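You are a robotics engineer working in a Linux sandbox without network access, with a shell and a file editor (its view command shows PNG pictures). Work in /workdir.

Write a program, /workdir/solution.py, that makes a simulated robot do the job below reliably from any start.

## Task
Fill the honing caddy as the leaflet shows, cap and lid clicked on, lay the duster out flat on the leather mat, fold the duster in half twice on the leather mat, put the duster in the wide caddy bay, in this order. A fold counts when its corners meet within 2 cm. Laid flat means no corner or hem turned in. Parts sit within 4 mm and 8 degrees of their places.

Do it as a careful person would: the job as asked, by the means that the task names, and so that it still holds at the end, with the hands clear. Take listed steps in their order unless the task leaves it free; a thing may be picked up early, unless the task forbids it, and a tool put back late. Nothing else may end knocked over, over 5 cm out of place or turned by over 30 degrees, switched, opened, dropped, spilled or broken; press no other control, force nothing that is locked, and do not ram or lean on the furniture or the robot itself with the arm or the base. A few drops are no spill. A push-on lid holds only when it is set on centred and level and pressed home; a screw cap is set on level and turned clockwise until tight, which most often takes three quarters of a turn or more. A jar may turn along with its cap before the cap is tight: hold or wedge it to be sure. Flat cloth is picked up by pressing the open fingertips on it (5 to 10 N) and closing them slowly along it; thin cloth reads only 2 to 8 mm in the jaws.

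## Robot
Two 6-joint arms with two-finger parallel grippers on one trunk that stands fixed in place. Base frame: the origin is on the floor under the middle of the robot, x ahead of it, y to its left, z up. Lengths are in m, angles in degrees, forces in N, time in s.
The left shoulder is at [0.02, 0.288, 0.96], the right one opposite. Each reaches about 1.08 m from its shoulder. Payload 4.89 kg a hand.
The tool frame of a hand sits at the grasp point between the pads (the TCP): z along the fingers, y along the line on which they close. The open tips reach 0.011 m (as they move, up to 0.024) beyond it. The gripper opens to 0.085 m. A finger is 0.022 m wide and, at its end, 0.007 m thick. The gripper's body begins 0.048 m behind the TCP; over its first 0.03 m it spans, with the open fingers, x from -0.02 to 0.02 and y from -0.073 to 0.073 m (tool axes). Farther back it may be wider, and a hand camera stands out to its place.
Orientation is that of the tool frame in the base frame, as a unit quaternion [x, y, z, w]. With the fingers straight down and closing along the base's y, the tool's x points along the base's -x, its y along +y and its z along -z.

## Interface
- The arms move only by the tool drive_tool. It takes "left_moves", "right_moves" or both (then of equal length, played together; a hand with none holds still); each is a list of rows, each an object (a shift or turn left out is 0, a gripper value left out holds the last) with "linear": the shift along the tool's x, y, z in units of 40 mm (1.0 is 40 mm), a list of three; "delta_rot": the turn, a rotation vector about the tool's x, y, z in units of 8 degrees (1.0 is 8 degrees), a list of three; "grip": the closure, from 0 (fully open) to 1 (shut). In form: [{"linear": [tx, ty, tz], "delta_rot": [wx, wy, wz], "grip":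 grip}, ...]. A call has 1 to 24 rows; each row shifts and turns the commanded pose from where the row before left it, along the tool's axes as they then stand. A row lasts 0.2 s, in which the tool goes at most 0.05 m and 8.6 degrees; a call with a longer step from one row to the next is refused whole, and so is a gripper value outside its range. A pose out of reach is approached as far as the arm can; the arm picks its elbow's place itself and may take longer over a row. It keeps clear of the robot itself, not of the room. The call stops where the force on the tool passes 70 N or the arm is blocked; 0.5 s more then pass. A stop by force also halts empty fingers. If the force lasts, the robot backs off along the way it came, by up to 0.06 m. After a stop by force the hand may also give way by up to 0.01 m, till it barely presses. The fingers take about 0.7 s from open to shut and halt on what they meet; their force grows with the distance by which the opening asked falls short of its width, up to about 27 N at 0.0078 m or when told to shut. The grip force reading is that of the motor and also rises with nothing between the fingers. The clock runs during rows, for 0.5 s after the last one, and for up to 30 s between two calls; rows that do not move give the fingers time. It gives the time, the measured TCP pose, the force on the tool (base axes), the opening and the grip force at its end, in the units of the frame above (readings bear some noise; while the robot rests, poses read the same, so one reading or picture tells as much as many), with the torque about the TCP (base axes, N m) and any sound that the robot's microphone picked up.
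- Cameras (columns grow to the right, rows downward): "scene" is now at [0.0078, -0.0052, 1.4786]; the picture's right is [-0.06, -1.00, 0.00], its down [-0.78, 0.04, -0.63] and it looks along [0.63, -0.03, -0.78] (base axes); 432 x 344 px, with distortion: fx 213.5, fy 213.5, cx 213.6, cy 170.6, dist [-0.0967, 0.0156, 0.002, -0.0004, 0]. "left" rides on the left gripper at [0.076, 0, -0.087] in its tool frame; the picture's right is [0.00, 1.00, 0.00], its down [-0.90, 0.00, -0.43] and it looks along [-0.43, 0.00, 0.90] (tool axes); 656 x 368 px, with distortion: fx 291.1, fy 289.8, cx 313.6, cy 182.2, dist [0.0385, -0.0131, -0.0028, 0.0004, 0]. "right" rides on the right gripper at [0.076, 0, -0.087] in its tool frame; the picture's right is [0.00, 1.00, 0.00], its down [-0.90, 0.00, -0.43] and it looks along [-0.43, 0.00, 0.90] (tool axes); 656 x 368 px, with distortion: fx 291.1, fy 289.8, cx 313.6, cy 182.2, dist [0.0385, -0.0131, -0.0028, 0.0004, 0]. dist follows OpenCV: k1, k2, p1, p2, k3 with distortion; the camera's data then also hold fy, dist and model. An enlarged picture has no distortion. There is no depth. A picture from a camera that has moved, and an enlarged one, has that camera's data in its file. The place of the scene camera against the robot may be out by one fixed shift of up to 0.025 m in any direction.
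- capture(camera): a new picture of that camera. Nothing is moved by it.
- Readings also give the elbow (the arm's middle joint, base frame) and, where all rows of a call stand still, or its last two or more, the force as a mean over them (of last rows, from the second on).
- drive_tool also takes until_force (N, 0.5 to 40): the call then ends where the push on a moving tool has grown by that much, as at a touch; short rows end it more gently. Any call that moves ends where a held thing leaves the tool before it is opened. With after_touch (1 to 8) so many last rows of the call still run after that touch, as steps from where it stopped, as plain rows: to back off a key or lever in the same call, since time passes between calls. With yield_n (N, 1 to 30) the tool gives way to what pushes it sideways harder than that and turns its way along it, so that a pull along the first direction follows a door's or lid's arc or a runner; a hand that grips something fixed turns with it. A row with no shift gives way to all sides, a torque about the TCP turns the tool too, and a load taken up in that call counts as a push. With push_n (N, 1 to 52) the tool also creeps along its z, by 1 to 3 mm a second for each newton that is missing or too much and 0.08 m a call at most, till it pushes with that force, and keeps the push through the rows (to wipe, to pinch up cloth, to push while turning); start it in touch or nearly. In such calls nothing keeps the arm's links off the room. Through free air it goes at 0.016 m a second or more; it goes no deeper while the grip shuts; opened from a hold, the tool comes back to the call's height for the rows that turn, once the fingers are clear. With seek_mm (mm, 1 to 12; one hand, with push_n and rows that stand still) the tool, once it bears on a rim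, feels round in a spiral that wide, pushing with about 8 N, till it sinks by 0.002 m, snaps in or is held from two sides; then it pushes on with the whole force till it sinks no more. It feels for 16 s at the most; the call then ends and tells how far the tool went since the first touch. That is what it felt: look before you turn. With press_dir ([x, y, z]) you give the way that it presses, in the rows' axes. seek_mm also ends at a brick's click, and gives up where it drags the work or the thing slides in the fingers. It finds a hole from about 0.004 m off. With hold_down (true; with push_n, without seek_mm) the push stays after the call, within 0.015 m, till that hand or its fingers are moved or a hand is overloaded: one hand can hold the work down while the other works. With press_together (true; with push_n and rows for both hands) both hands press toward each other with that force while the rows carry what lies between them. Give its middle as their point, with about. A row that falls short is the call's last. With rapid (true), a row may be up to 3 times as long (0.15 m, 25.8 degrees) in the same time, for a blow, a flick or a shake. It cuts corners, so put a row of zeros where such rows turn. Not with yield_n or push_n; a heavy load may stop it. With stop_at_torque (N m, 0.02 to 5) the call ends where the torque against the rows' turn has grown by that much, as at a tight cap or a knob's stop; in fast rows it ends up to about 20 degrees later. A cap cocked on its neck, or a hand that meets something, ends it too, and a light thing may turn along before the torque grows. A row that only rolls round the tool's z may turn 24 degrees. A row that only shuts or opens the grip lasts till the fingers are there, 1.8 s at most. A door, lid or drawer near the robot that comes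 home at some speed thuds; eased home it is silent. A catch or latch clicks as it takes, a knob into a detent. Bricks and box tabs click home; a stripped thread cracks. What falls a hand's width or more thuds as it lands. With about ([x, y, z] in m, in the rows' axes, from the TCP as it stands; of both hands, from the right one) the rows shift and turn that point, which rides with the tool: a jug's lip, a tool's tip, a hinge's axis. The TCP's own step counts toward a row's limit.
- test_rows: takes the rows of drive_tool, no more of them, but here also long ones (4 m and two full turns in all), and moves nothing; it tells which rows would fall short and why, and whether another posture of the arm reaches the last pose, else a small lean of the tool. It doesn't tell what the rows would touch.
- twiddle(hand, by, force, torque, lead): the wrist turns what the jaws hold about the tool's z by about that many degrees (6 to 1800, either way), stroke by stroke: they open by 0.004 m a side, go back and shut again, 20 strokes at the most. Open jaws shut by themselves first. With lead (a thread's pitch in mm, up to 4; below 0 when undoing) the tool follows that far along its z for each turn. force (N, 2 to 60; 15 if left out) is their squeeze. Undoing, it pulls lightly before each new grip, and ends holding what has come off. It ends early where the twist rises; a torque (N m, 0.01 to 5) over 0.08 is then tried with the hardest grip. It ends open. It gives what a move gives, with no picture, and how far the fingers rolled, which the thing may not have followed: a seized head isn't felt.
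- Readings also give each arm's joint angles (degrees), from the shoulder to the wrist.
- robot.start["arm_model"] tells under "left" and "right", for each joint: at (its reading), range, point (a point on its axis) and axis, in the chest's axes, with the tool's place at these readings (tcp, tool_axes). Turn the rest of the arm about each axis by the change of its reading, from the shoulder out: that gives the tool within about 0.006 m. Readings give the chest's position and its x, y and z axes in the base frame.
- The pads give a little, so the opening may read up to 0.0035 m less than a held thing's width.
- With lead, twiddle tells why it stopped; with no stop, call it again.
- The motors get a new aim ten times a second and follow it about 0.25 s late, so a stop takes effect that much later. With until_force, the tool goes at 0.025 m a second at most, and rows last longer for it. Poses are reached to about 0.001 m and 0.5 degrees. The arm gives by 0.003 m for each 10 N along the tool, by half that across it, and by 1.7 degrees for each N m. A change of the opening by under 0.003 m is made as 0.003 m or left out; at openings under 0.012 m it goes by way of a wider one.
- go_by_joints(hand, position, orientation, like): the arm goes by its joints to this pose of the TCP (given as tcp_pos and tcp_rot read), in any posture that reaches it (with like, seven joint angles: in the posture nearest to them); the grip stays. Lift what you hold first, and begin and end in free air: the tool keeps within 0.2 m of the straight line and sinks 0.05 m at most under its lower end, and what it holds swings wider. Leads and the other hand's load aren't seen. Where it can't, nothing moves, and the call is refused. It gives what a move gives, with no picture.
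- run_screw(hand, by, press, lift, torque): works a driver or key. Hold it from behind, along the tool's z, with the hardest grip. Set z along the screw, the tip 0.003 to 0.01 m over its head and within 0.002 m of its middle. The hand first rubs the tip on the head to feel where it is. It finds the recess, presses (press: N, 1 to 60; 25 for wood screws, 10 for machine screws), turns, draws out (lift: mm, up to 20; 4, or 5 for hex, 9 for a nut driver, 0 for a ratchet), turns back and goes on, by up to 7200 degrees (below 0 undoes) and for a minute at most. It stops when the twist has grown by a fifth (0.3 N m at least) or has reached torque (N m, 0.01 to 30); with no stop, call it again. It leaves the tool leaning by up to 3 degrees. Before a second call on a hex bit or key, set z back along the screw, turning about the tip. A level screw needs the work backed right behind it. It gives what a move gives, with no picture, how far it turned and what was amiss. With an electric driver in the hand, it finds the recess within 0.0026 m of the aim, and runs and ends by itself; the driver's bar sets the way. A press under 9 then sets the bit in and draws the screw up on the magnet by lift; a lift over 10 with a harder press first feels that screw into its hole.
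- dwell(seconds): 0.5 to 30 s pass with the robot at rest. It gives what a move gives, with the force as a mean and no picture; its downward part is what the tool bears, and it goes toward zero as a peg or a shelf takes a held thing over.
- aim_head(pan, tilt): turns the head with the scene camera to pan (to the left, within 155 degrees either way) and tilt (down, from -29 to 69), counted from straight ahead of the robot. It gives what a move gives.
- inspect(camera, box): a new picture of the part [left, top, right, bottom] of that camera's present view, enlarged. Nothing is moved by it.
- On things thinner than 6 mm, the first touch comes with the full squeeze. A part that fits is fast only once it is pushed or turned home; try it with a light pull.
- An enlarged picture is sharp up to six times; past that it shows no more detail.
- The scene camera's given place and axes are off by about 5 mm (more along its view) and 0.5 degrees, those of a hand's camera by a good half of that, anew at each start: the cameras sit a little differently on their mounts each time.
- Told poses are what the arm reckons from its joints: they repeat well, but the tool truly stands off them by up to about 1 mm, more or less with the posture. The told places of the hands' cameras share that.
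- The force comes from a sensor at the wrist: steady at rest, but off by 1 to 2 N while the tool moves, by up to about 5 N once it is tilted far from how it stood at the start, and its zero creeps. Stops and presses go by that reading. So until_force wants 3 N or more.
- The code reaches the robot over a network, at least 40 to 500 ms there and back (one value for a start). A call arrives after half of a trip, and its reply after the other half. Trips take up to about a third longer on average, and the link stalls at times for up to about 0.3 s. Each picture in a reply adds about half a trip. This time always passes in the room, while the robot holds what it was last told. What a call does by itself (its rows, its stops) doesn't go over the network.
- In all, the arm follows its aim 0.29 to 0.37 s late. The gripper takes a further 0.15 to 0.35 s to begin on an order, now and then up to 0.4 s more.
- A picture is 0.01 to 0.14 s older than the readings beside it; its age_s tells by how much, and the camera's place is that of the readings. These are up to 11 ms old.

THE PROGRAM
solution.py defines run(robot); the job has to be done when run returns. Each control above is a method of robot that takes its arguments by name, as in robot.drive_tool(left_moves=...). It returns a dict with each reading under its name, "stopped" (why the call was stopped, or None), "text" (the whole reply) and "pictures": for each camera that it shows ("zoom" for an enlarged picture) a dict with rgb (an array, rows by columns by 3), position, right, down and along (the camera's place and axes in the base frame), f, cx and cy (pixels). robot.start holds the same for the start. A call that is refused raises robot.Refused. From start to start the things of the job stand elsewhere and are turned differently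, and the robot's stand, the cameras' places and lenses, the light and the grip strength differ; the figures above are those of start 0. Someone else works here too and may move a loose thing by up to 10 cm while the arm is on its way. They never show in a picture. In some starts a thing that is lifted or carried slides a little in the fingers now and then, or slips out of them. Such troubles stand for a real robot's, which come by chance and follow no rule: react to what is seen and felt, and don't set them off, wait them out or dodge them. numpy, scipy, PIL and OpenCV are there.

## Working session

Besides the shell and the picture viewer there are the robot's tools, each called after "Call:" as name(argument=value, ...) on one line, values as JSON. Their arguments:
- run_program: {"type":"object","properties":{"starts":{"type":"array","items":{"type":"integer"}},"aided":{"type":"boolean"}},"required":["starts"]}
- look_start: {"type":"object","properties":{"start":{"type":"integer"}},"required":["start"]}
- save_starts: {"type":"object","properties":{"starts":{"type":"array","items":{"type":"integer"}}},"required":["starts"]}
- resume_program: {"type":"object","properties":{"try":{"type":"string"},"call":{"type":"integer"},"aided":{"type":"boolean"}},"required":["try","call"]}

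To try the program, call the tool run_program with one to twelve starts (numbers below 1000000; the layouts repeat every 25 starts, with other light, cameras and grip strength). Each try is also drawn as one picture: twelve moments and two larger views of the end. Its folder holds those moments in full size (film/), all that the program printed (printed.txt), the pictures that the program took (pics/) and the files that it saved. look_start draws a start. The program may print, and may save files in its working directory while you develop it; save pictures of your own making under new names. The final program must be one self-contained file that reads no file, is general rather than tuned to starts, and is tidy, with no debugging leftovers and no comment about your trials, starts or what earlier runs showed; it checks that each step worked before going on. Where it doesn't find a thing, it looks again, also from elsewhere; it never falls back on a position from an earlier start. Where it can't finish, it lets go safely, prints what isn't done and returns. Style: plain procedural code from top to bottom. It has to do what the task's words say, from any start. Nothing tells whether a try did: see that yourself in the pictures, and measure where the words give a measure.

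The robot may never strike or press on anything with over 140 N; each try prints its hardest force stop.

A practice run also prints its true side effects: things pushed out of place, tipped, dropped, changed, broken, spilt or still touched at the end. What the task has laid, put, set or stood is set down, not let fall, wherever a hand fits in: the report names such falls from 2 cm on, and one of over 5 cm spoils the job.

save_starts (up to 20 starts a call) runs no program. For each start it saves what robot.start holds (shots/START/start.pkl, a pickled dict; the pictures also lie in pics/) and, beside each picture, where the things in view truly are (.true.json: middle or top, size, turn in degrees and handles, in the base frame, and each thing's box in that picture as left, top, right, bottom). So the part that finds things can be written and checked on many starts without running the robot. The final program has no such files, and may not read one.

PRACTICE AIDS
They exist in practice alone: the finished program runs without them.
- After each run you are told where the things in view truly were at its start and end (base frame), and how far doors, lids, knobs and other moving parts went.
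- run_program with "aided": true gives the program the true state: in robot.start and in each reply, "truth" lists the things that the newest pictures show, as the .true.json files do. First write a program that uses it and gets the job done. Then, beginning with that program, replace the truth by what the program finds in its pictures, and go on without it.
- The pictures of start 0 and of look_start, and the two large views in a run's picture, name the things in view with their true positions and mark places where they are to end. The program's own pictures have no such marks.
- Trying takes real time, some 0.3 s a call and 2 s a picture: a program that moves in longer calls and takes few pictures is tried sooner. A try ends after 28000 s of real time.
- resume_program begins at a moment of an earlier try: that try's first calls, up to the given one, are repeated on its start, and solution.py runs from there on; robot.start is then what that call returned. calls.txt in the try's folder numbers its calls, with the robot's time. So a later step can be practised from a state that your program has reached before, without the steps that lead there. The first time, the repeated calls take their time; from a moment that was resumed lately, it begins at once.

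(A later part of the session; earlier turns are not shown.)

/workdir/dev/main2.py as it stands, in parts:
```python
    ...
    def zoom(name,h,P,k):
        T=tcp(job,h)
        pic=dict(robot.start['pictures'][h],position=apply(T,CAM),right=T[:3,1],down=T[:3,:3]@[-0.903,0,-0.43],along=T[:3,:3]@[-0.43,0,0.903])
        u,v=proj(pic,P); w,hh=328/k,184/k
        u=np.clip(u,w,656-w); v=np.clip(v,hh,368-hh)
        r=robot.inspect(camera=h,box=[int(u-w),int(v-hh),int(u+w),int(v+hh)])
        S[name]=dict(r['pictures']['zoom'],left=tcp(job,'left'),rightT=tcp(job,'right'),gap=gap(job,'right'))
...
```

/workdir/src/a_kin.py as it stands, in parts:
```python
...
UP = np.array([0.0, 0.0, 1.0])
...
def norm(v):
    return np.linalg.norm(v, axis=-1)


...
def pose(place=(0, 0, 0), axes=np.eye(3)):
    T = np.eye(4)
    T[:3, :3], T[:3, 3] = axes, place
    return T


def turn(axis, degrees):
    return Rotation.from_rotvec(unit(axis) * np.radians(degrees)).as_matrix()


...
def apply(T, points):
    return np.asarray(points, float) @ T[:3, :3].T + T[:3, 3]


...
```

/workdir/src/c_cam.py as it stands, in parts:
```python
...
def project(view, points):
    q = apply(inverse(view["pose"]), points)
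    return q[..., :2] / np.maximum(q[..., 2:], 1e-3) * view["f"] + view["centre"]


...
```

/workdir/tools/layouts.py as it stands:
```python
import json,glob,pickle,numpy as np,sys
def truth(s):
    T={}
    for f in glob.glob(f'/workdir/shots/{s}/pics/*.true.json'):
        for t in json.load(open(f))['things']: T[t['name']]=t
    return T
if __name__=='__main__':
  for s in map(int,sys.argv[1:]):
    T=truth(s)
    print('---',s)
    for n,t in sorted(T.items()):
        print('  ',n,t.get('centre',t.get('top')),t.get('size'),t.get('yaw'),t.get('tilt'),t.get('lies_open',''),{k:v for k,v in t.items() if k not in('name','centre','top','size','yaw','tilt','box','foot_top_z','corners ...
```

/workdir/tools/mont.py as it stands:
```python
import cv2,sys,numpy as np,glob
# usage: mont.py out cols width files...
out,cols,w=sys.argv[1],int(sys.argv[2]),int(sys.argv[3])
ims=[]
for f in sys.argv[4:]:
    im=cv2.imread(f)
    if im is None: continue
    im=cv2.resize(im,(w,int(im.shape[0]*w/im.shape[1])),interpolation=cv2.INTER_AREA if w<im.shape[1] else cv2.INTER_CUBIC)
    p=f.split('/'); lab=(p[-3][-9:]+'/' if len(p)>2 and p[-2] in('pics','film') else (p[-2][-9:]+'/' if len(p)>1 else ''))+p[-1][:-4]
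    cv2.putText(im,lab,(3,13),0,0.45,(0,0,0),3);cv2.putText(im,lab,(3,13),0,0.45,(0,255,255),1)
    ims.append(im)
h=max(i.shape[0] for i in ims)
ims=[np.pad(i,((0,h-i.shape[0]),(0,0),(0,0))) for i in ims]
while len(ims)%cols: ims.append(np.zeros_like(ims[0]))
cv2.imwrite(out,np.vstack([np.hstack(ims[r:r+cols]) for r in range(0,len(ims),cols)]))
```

View /workdir/pics/m1.png

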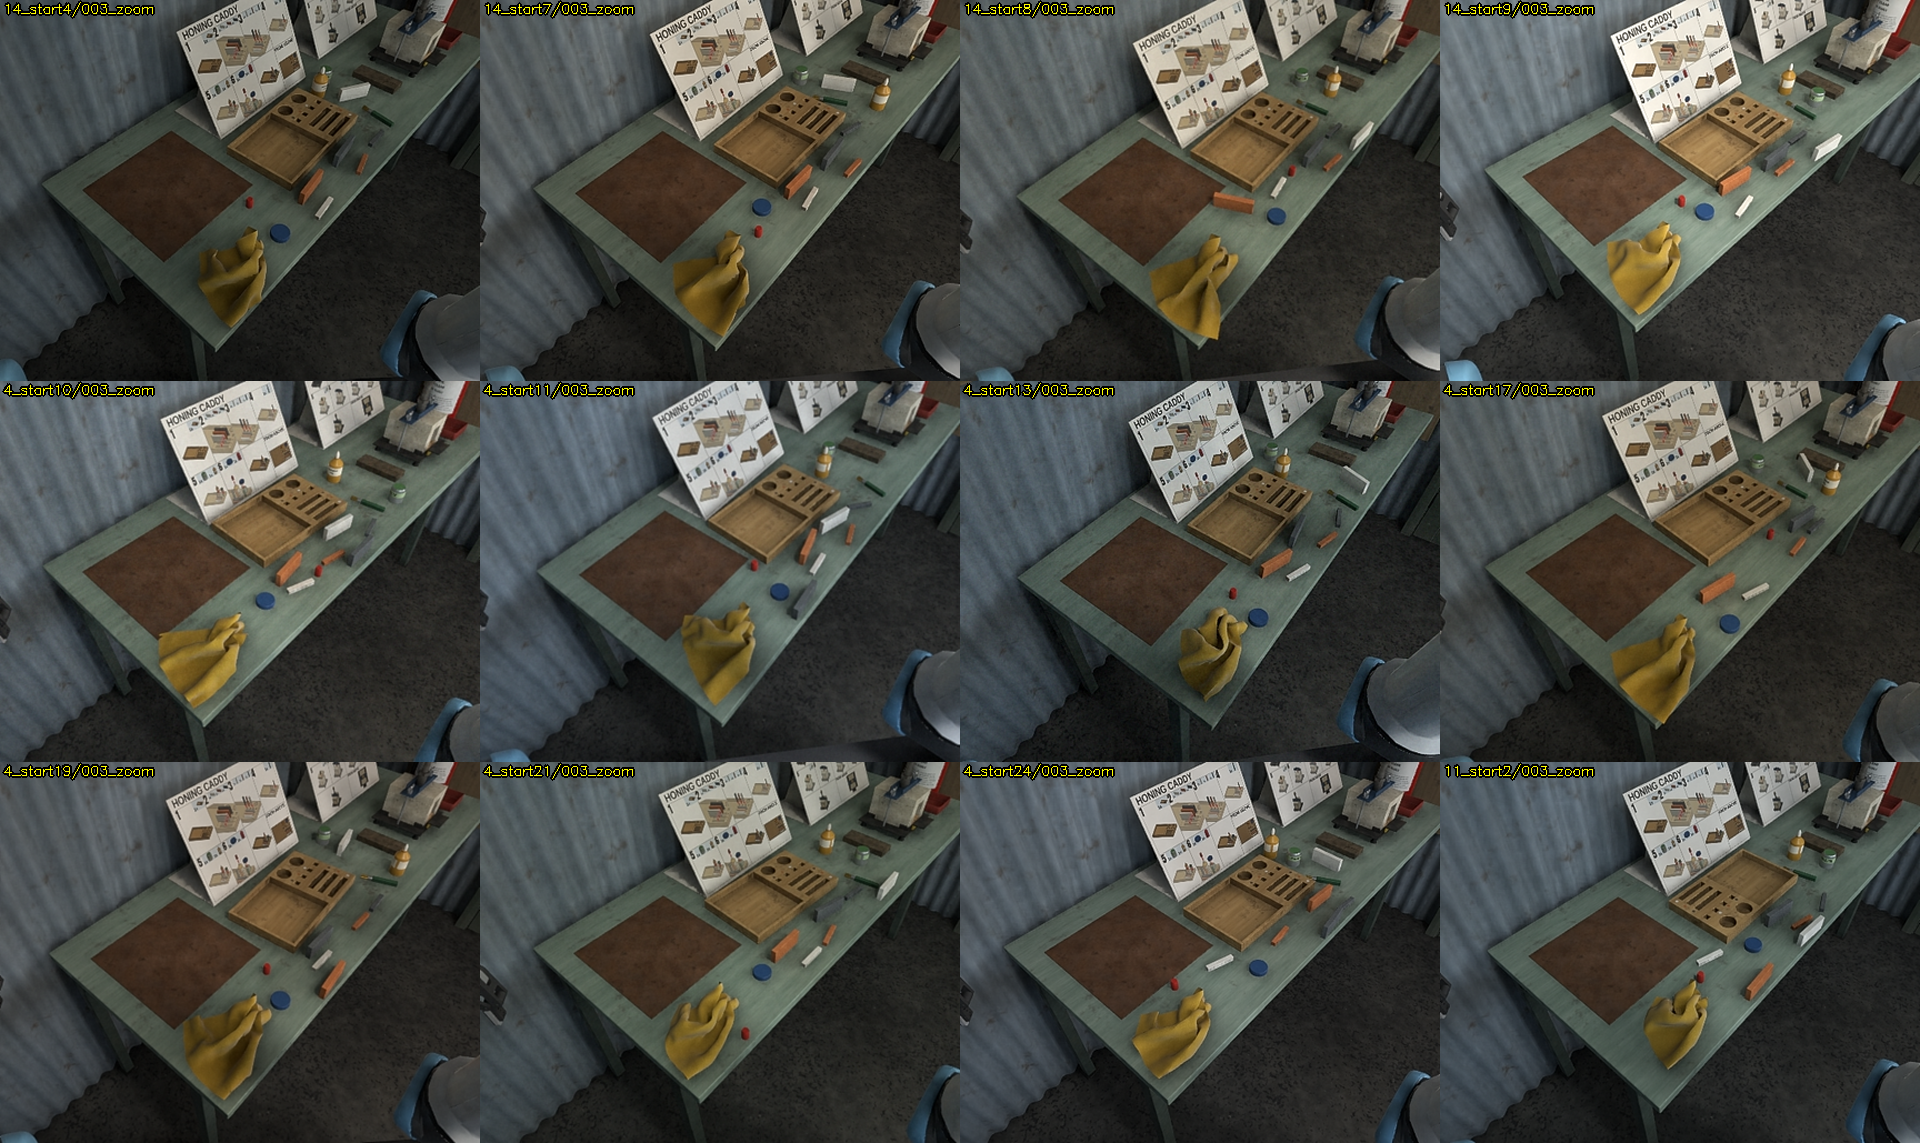

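View /workdir/pics/m2.png

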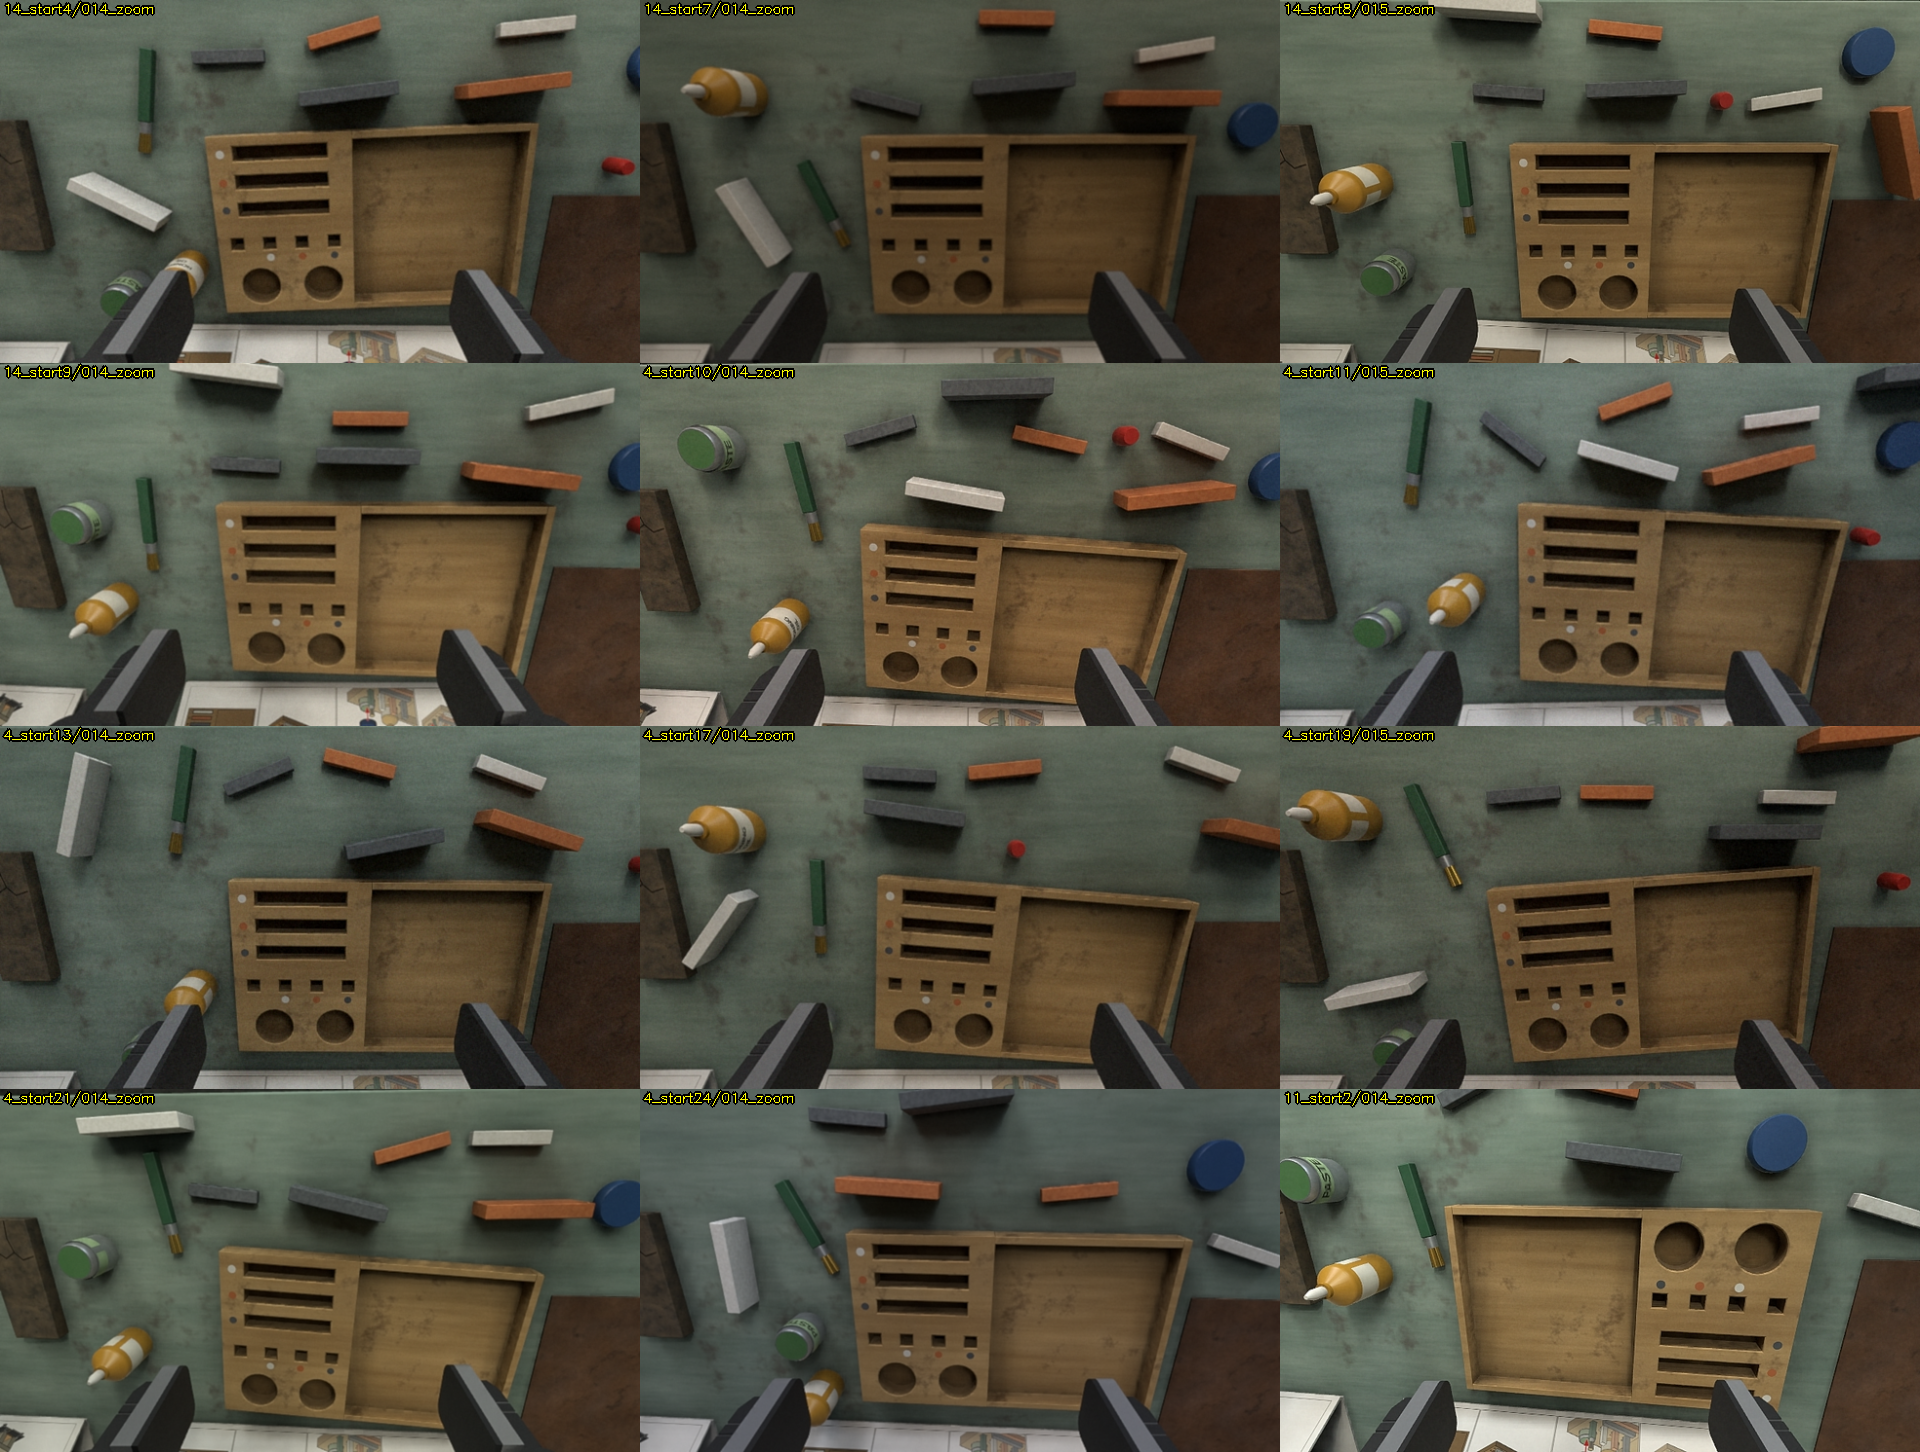

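```bash
cd /workdir && cat > tools/data.py <<'EOF'
import glob,pickle,cv2,numpy as np,sys,os
def lib(pattern='src/[a-y]_*.py'):
    g={}
    for f in sorted(glob.glob('/workdir/'+pattern)): exec(compile(open(f).read(),f,'exec'),g)
    return g
def load(run):
    vs=[]
    with open(run+'/views.pkl','rb') as f:
        while True:
            try: vs.append(pickle.load(f))
            except EOFError: break
    fs=sorted(glob.glob(run+'/pics/*zoom.png'),key=lambda p:int(os.path.basename(p).split('_')[0]))
    fs=fs[-len(vs):] if len(fs)>len(vs) else fs
    for v,p in zip(vs,fs): v['rgb']=cv2.imread(p)[:,:,::-1].copy(); v['file']=p
    return vs
RUNS=['/workdir/runs/014_start%d'%s for s in (3,4,7,8,9,10,11,13,17,19,21,24)]
OLD=['/workdir/runs/011_start%d'%s for s in (1,2,5,6)]
np.set_printoptions(suppress=True,precision=3,linewidth=170)
EOF
cat > dev/col1.py <<'EOF'
import sys; sys.path.insert(0,'tools')
from data import *
from layouts import truth
globals().update(lib())
S={}
for run in RUNS+OLD:
    vs=load(run); T=dict(truth(int(run.split('start')[1]))); T.update(vs[10]['truth'])
    B=pose(np.array(T['leather mat']['top'])-0.003*UP,turn(UP,-45))
    def P(n): return pose(T[n]['centre'],turn(UP,T[n].get('yaw') or 0))
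    pts={}
    for c,n in(('grey','coarse'),('orange','medium'),('white','fine')):
        pts[c+' top']=apply(P(n+' bench stone'),[[x,0,.021] for x in(-.03,0,.03)])
        pts[c+' side']=apply(P(n+' bench stone'),[[x,0,-.008] for x in(-.03,0,.03)])
        pts[c+' slip']=apply(P(n+' slip stone'),[[0,0,.003]])
    pts['brush']=apply(P('brass wire brush'),[[0,0,.003]])
    pts['cap']=apply(P('nozzle cap'),[[0,0,.01],[0,0,-.005]]); pts['lid']=apply(P('paste pot lid'),[[0,0,.006]])
    pts['paste']=apply(P('polishing paste pot'),[[0,0,.024]]); pts['bottle']=apply(P('honing oil bottle'),[[.016*np.cos(a),.016*np.sin(a),.015] for a in(0,2,4)])
    pts['wood']=apply(P('honing caddy'),[[.035,-.05,.015],[.16,-.005,.015],[.093,.05,.015],[-.07,0,-.007]])
    pts['mat']=apply(B,[[0,0,0],[.1,-.1,0],[.1,0,0]]); pts['duster']=np.array(T['duster']['centre'])+[[0,0,0],[.02,0,0],[-.02,0.01,0]]
    tab=apply(B,[[u,v,0] for u in np.arange(-.2,.75,.01) for v in np.arange(-.33,.04,.01)])
    line=[]
    for k,v in enumerate(vs[:11]):
        L=np.log(cv2.GaussianBlur(v['rgb'].astype(np.float32),(0,0),1.0)+4)
        F=np.dstack([L[...,0]-L[...,1],L[...,2]-L[...,1],L.mean(2)])
        def at(p):
            q=project(v,p).round().astype(int); h,w=F.shape[:2]
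            q=q[(q[:,0]>=0)&(q[:,0]<w)&(q[:,1]>=0)&(q[:,1]<h*(1 if k<2 else .72))]; return F[q[:,1],q[:,0]]
        t=at(tab); t=t[(t[:,0]<-0.03)&(t[:,0]>-.35)&(t[:,1]<0.02)]
        if len(t)<20: continue
        ref=np.median(t,0)
        if k in(0,2,3,5,6,8): line.append(ref.round(2))
        if 2<=k<=6:
            S.setdefault('table',[]).append(t-ref)
            for n,p in pts.items(): S.setdefault(n,[]).append(at(p)-ref)
    print(run[-7:],*line)
for n,a in S.items():
    a=np.vstack(a); print('%-12s'%n,len(a),*np.percentile(a,[5,50,95],axis=0).T.round(2))
EOF
python dev/col1.py
```

```text
_start3 [-0.15 -0.11  4.58] [-0.13 -0.12  4.41] [-0.13 -0.12  4.76] [-0.12 -0.13  4.6 ] [-0.12 -0.13  4.53]
_start4 [-0.11 -0.14  4.19] [-0.11 -0.13  4.2 ] [-0.11 -0.13  4.45] [-0.09 -0.13  4.5 ] [-0.1  -0.13  4.43] [-0.09 -0.15  4.41]
_start7 [-0.07 -0.16  4.4 ] [-0.07 -0.17  3.93] [-0.06 -0.17  4.3 ] [-0.06 -0.17  4.21] [-0.06 -0.17  4.25] [-0.06 -0.18  4.3 ]
_start8 [-0.08 -0.16  4.5 ] [-0.09 -0.17  4.22] [-0.07 -0.17  4.59] [-0.08 -0.17  4.52] [-0.08 -0.18  4.33] [-0.08 -0.19  4.42]
_start9 [-0.1  -0.12  4.8 ] [-0.11 -0.13  4.44] [-0.11 -0.13  4.62] [-0.1  -0.14  4.54] [-0.1  -0.14  4.44] [-0.09 -0.15  4.51]
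start10 [-0.1  -0.13  4.6 ] [-0.07 -0.15  4.46] [-0.06 -0.15  4.72] [-0.05 -0.16  4.54] [-0.05 -0.16  4.55]
start11 [-0.13 -0.07  4.55] [-0.12 -0.07  4.14] [-0.12 -0.08  4.49] [-0.11 -0.08  4.58] [-0.11 -0.08  4.51] [-0.11 -0.1   4.07]
start13 [-0.13 -0.09  4.4 ] [-0.13 -0.11  4.24] [-0.12 -0.11  4.56] [-0.11 -0.11  4.46] [-0.11 -0.11  4.36] [-0.12 -0.11  4.47]
start17 [-0.09 -0.17  4.44] [-0.1  -0.14  4.23] [-0.09 -0.14  4.46] [-0.08 -0.15  4.38] [-0.08 -0.14  4.31] [-0.08 -0.15  3.99]
start19 [-0.07 -0.15  4.39] [-0.08 -0.15  4.22] [-0.07 -0.15  4.49] [-0.06 -0.15  4.38] [-0.06 -0.15  4.49] [-0.07 -0.16  4.51]
start21 [-0.12 -0.15  4.48] [-0.13 -0.15  4.42] [-0.12 -0.15  4.57] [-0.11 -0.16  4.47] [-0.11 -0.16  4.41] [-0.1  -0.18  4.28]
start24 [-0.1  -0.1   4.53] [-0.12 -0.07  4.2 ] [-0.11 -0.06  4.46] [-0.1  -0.07  4.38] [-0.11 -0.07  4.28]
_start1 [-0.08 -0.12  4.49] [-0.07 -0.16  4.27] [-0.08 -0.16  4.49] [-0.08 -0.16  4.46] [-0.08 -0.16  4.38]
_start2 [-0.14 -0.1   4.46] [-0.12 -0.13  4.57] [-0.13 -0.13  4.54] [-0.11 -0.13  4.67] [-0.11 -0.13  4.51]
_start5 [-0.08 -0.16  4.27] [-0.12 -0.11  4.21] [-0.13 -0.1   4.37] [-0.11 -0.1   4.42] [-0.12 -0.1   4.45] [-0.08 -0.18  2.81]
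_start6 [-0.08 -0.12  4.6 ] [-0.06 -0.15  4.34] [-0.06 -0.15  4.58] [-0.05 -0.15  4.33] [-0.05 -0.15  4.36] [-0.06 -0.16  4.21]
table        45189 [-0.03  0.    0.04] [-0.04  0.    0.02] [-0.58  0.    0.21]
grey top     108 [0.05 0.07 0.09] [0.1  0.12 0.13] [-0.28 -0.12 -0.03]
grey side    114 [0.05 0.07 0.14] [0.03 0.12 0.13] [-1.06 -0.15 -0.01]
grey slip    35 [0.05 0.07 0.08] [0.1  0.12 0.13] [-0.31 -0.14 -0.03]
orange top   94 [0.58 0.6  0.62] [-0.39 -0.36 -0.33] [-0.18 -0.02  0.17]
orange side  100 [0.57 0.6  0.66] [-0.54 -0.36 -0.33] [-0.98 -0.07  0.12]
orange slip  36 [0.56 0.59 0.61] [-0.38 -0.35 -0.31] [-0.14  0.06  0.18]
white top    99 [0.1  0.12 0.12] [0.06 0.07 0.08] [0.39 0.64 0.77]
white side   108 [0.07 0.11 0.13] [-0.02  0.07  0.09] [-0.19  0.64  0.84]
white slip   31 [0.11 0.13 0.16] [0.04 0.06 0.07] [0.45 0.57 0.77]
brush        32 [-0.41 -0.34 -0.3 ] [-0.24 -0.2  -0.17] [-0.69 -0.49 -0.4 ]
cap          71 [1.04 1.3  1.39] [-0.14 -0.04  0.02] [-1.08 -0.52 -0.2 ]
lid          35 [-0.37 -0.26 -0.17] [0.42 0.48 0.53] [-0.55 -0.37 -0.2 ]
paste        15 [-0.3  -0.28 -0.25] [-0.38 -0.36 -0.33] [-0.41 -0.28 -0.16]
bottle       58 [0.13 0.38 0.42] [-0.89 -0.57  0.03] [-0.53  0.04  0.58]
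wood         148 [0.31 0.33 0.35] [-0.34 -0.3  -0.28] [-0.09  0.05  0.26]
mat          80 [0.38 0.42 0.45] [-0.21 -0.15 -0.11] [-0.75 -0.53 -0.35]
duster       95 [0.26 0.34 0.43] [-1.24 -0.83 -0.27] [-1.82 -0.89  0.03]
```

```bash
cd /workdir && cat > src/d_colour.py <<'EOF'


# ---------------------------------------------------------------- colours

# Ranges of hue, depth of colour and brightness, all counted from the bench's own paint.
COLOURS = {
    "grey": (33, 100, 0.07, 0.27, -2.0, 0.25),
    "white": (-5, 52, 0.07, 0.27, -0.15, 2.0),
    "orange": (-44, -22, 0.53, 1.2, -1.1, 1.0),
    "red": (-14, 15, 0.65, 3.0, -2.0, 1.0),
    "blue": (98, 140, 0.28, 2.0, -1.5, 0.6),
    "green": (-178, -135, 0.18, 1.0, -2.0, 0.2),
    "paste": (-142, -105, 0.25, 1.0, -1.0, 0.5),
    "yellow": (-88, -52, 0.42, 3.0, -3.0, 1.2),
    "wood": (-56, -31, 0.25, 1.0, -3.0, 1.0),
    "leather": (-31, -5, 0.24, 0.7, -1.6, 0.0),
}


def tints(rgb):
    levels = np.log(cv2.GaussianBlur(rgb.astype(np.float32), (0, 0), 1.0) + 4)
    return np.dstack([levels[..., 0] - levels[..., 1], levels[..., 2] - levels[..., 1], levels.mean(2)])


def bench_paint(rgb):
    """The tint of the green bench top in this picture."""
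    tint = tints(rgb)[::2, ::2].reshape(-1, 3)
    paint = np.array([-0.1, -0.13, 4.45])
    for reach in (0.1, 0.06, 0.04):
        alike = (norm(tint[:, :2] - paint[:2]) < reach) & (tint[:, 2] > paint[2] - 0.7)
        if alike.any():
            paint = np.median(tint[alike], axis=0)
    return paint


def mask(view, colour):
    """1 where the picture has this colour, or one of these colours, and 0 elsewhere."""
    if "hues" not in view:
        tint = tints(view["rgb"]) - view["paint"].astype(np.float32)
        view["hues"] = np.dstack([np.degrees(np.arctan2(tint[..., 1], tint[..., 0])),
                                  np.hypot(tint[..., 0], tint[..., 1]), tint[..., 2]])
    if colour not in view:
        ranges = [np.array(COLOURS[name], float) for name in colour.split()]
        view[colour] = np.any([cv2.inRange(view["hues"], r[::2].copy(), r[1::2].copy()) for r in ranges], axis=0).astype(np.float32)
    return view[colour]


def sample(image, pixels):
    flat = np.asarray(pixels, np.float32).reshape(-1, np.shape(pixels)[-2], 2)
    values = [cv2.remap(image, flat[k:k + 30000], None, cv2.INTER_LINEAR) for k in range(0, len(flat), 30000)]
    return np.concatenate(values).reshape(np.shape(pixels)[:-1] + image.shape[2:])
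EOF
cat > dev/col2.py <<'EOF'
import sys; sys.path.insert(0,'tools')
from data import *
globals().update(lib())
PAL={'leather':(90,40,30),'wood':(190,150,90),'yellow':(255,255,0),'grey':(255,0,255),'white':(255,255,255),'orange':(255,110,0),'red':(255,0,0),'blue':(0,0,255),'green':(0,130,60),'paste':(0,255,0)}
def cls(v):
    o=np.zeros_like(v['rgb'])
    for c,p in PAL.items(): o[mask(v,c)>0]=p
    return o
if __name__=='__main__':
    fs=[]
    for run,ks in((RUNS[2],(0,3,6)),(RUNS[7],(0,4,6)),(RUNS[11],(1,5,10))):
        vs=load(run)
        for k in ks:
            v=vs[k]; v['paint']=bench_paint(vs[0 if k<2 else 5]['rgb']); f='pics/t%d.png'%len(fs); fs.append(f); cv2.imwrite(f,cls(v)[:,:,::-1])
    os.system('python tools/mont.py pics/m1.png 3 600 '+' '.join(fs))
EOF
python dev/col2.py
```

```text
(no output)
```

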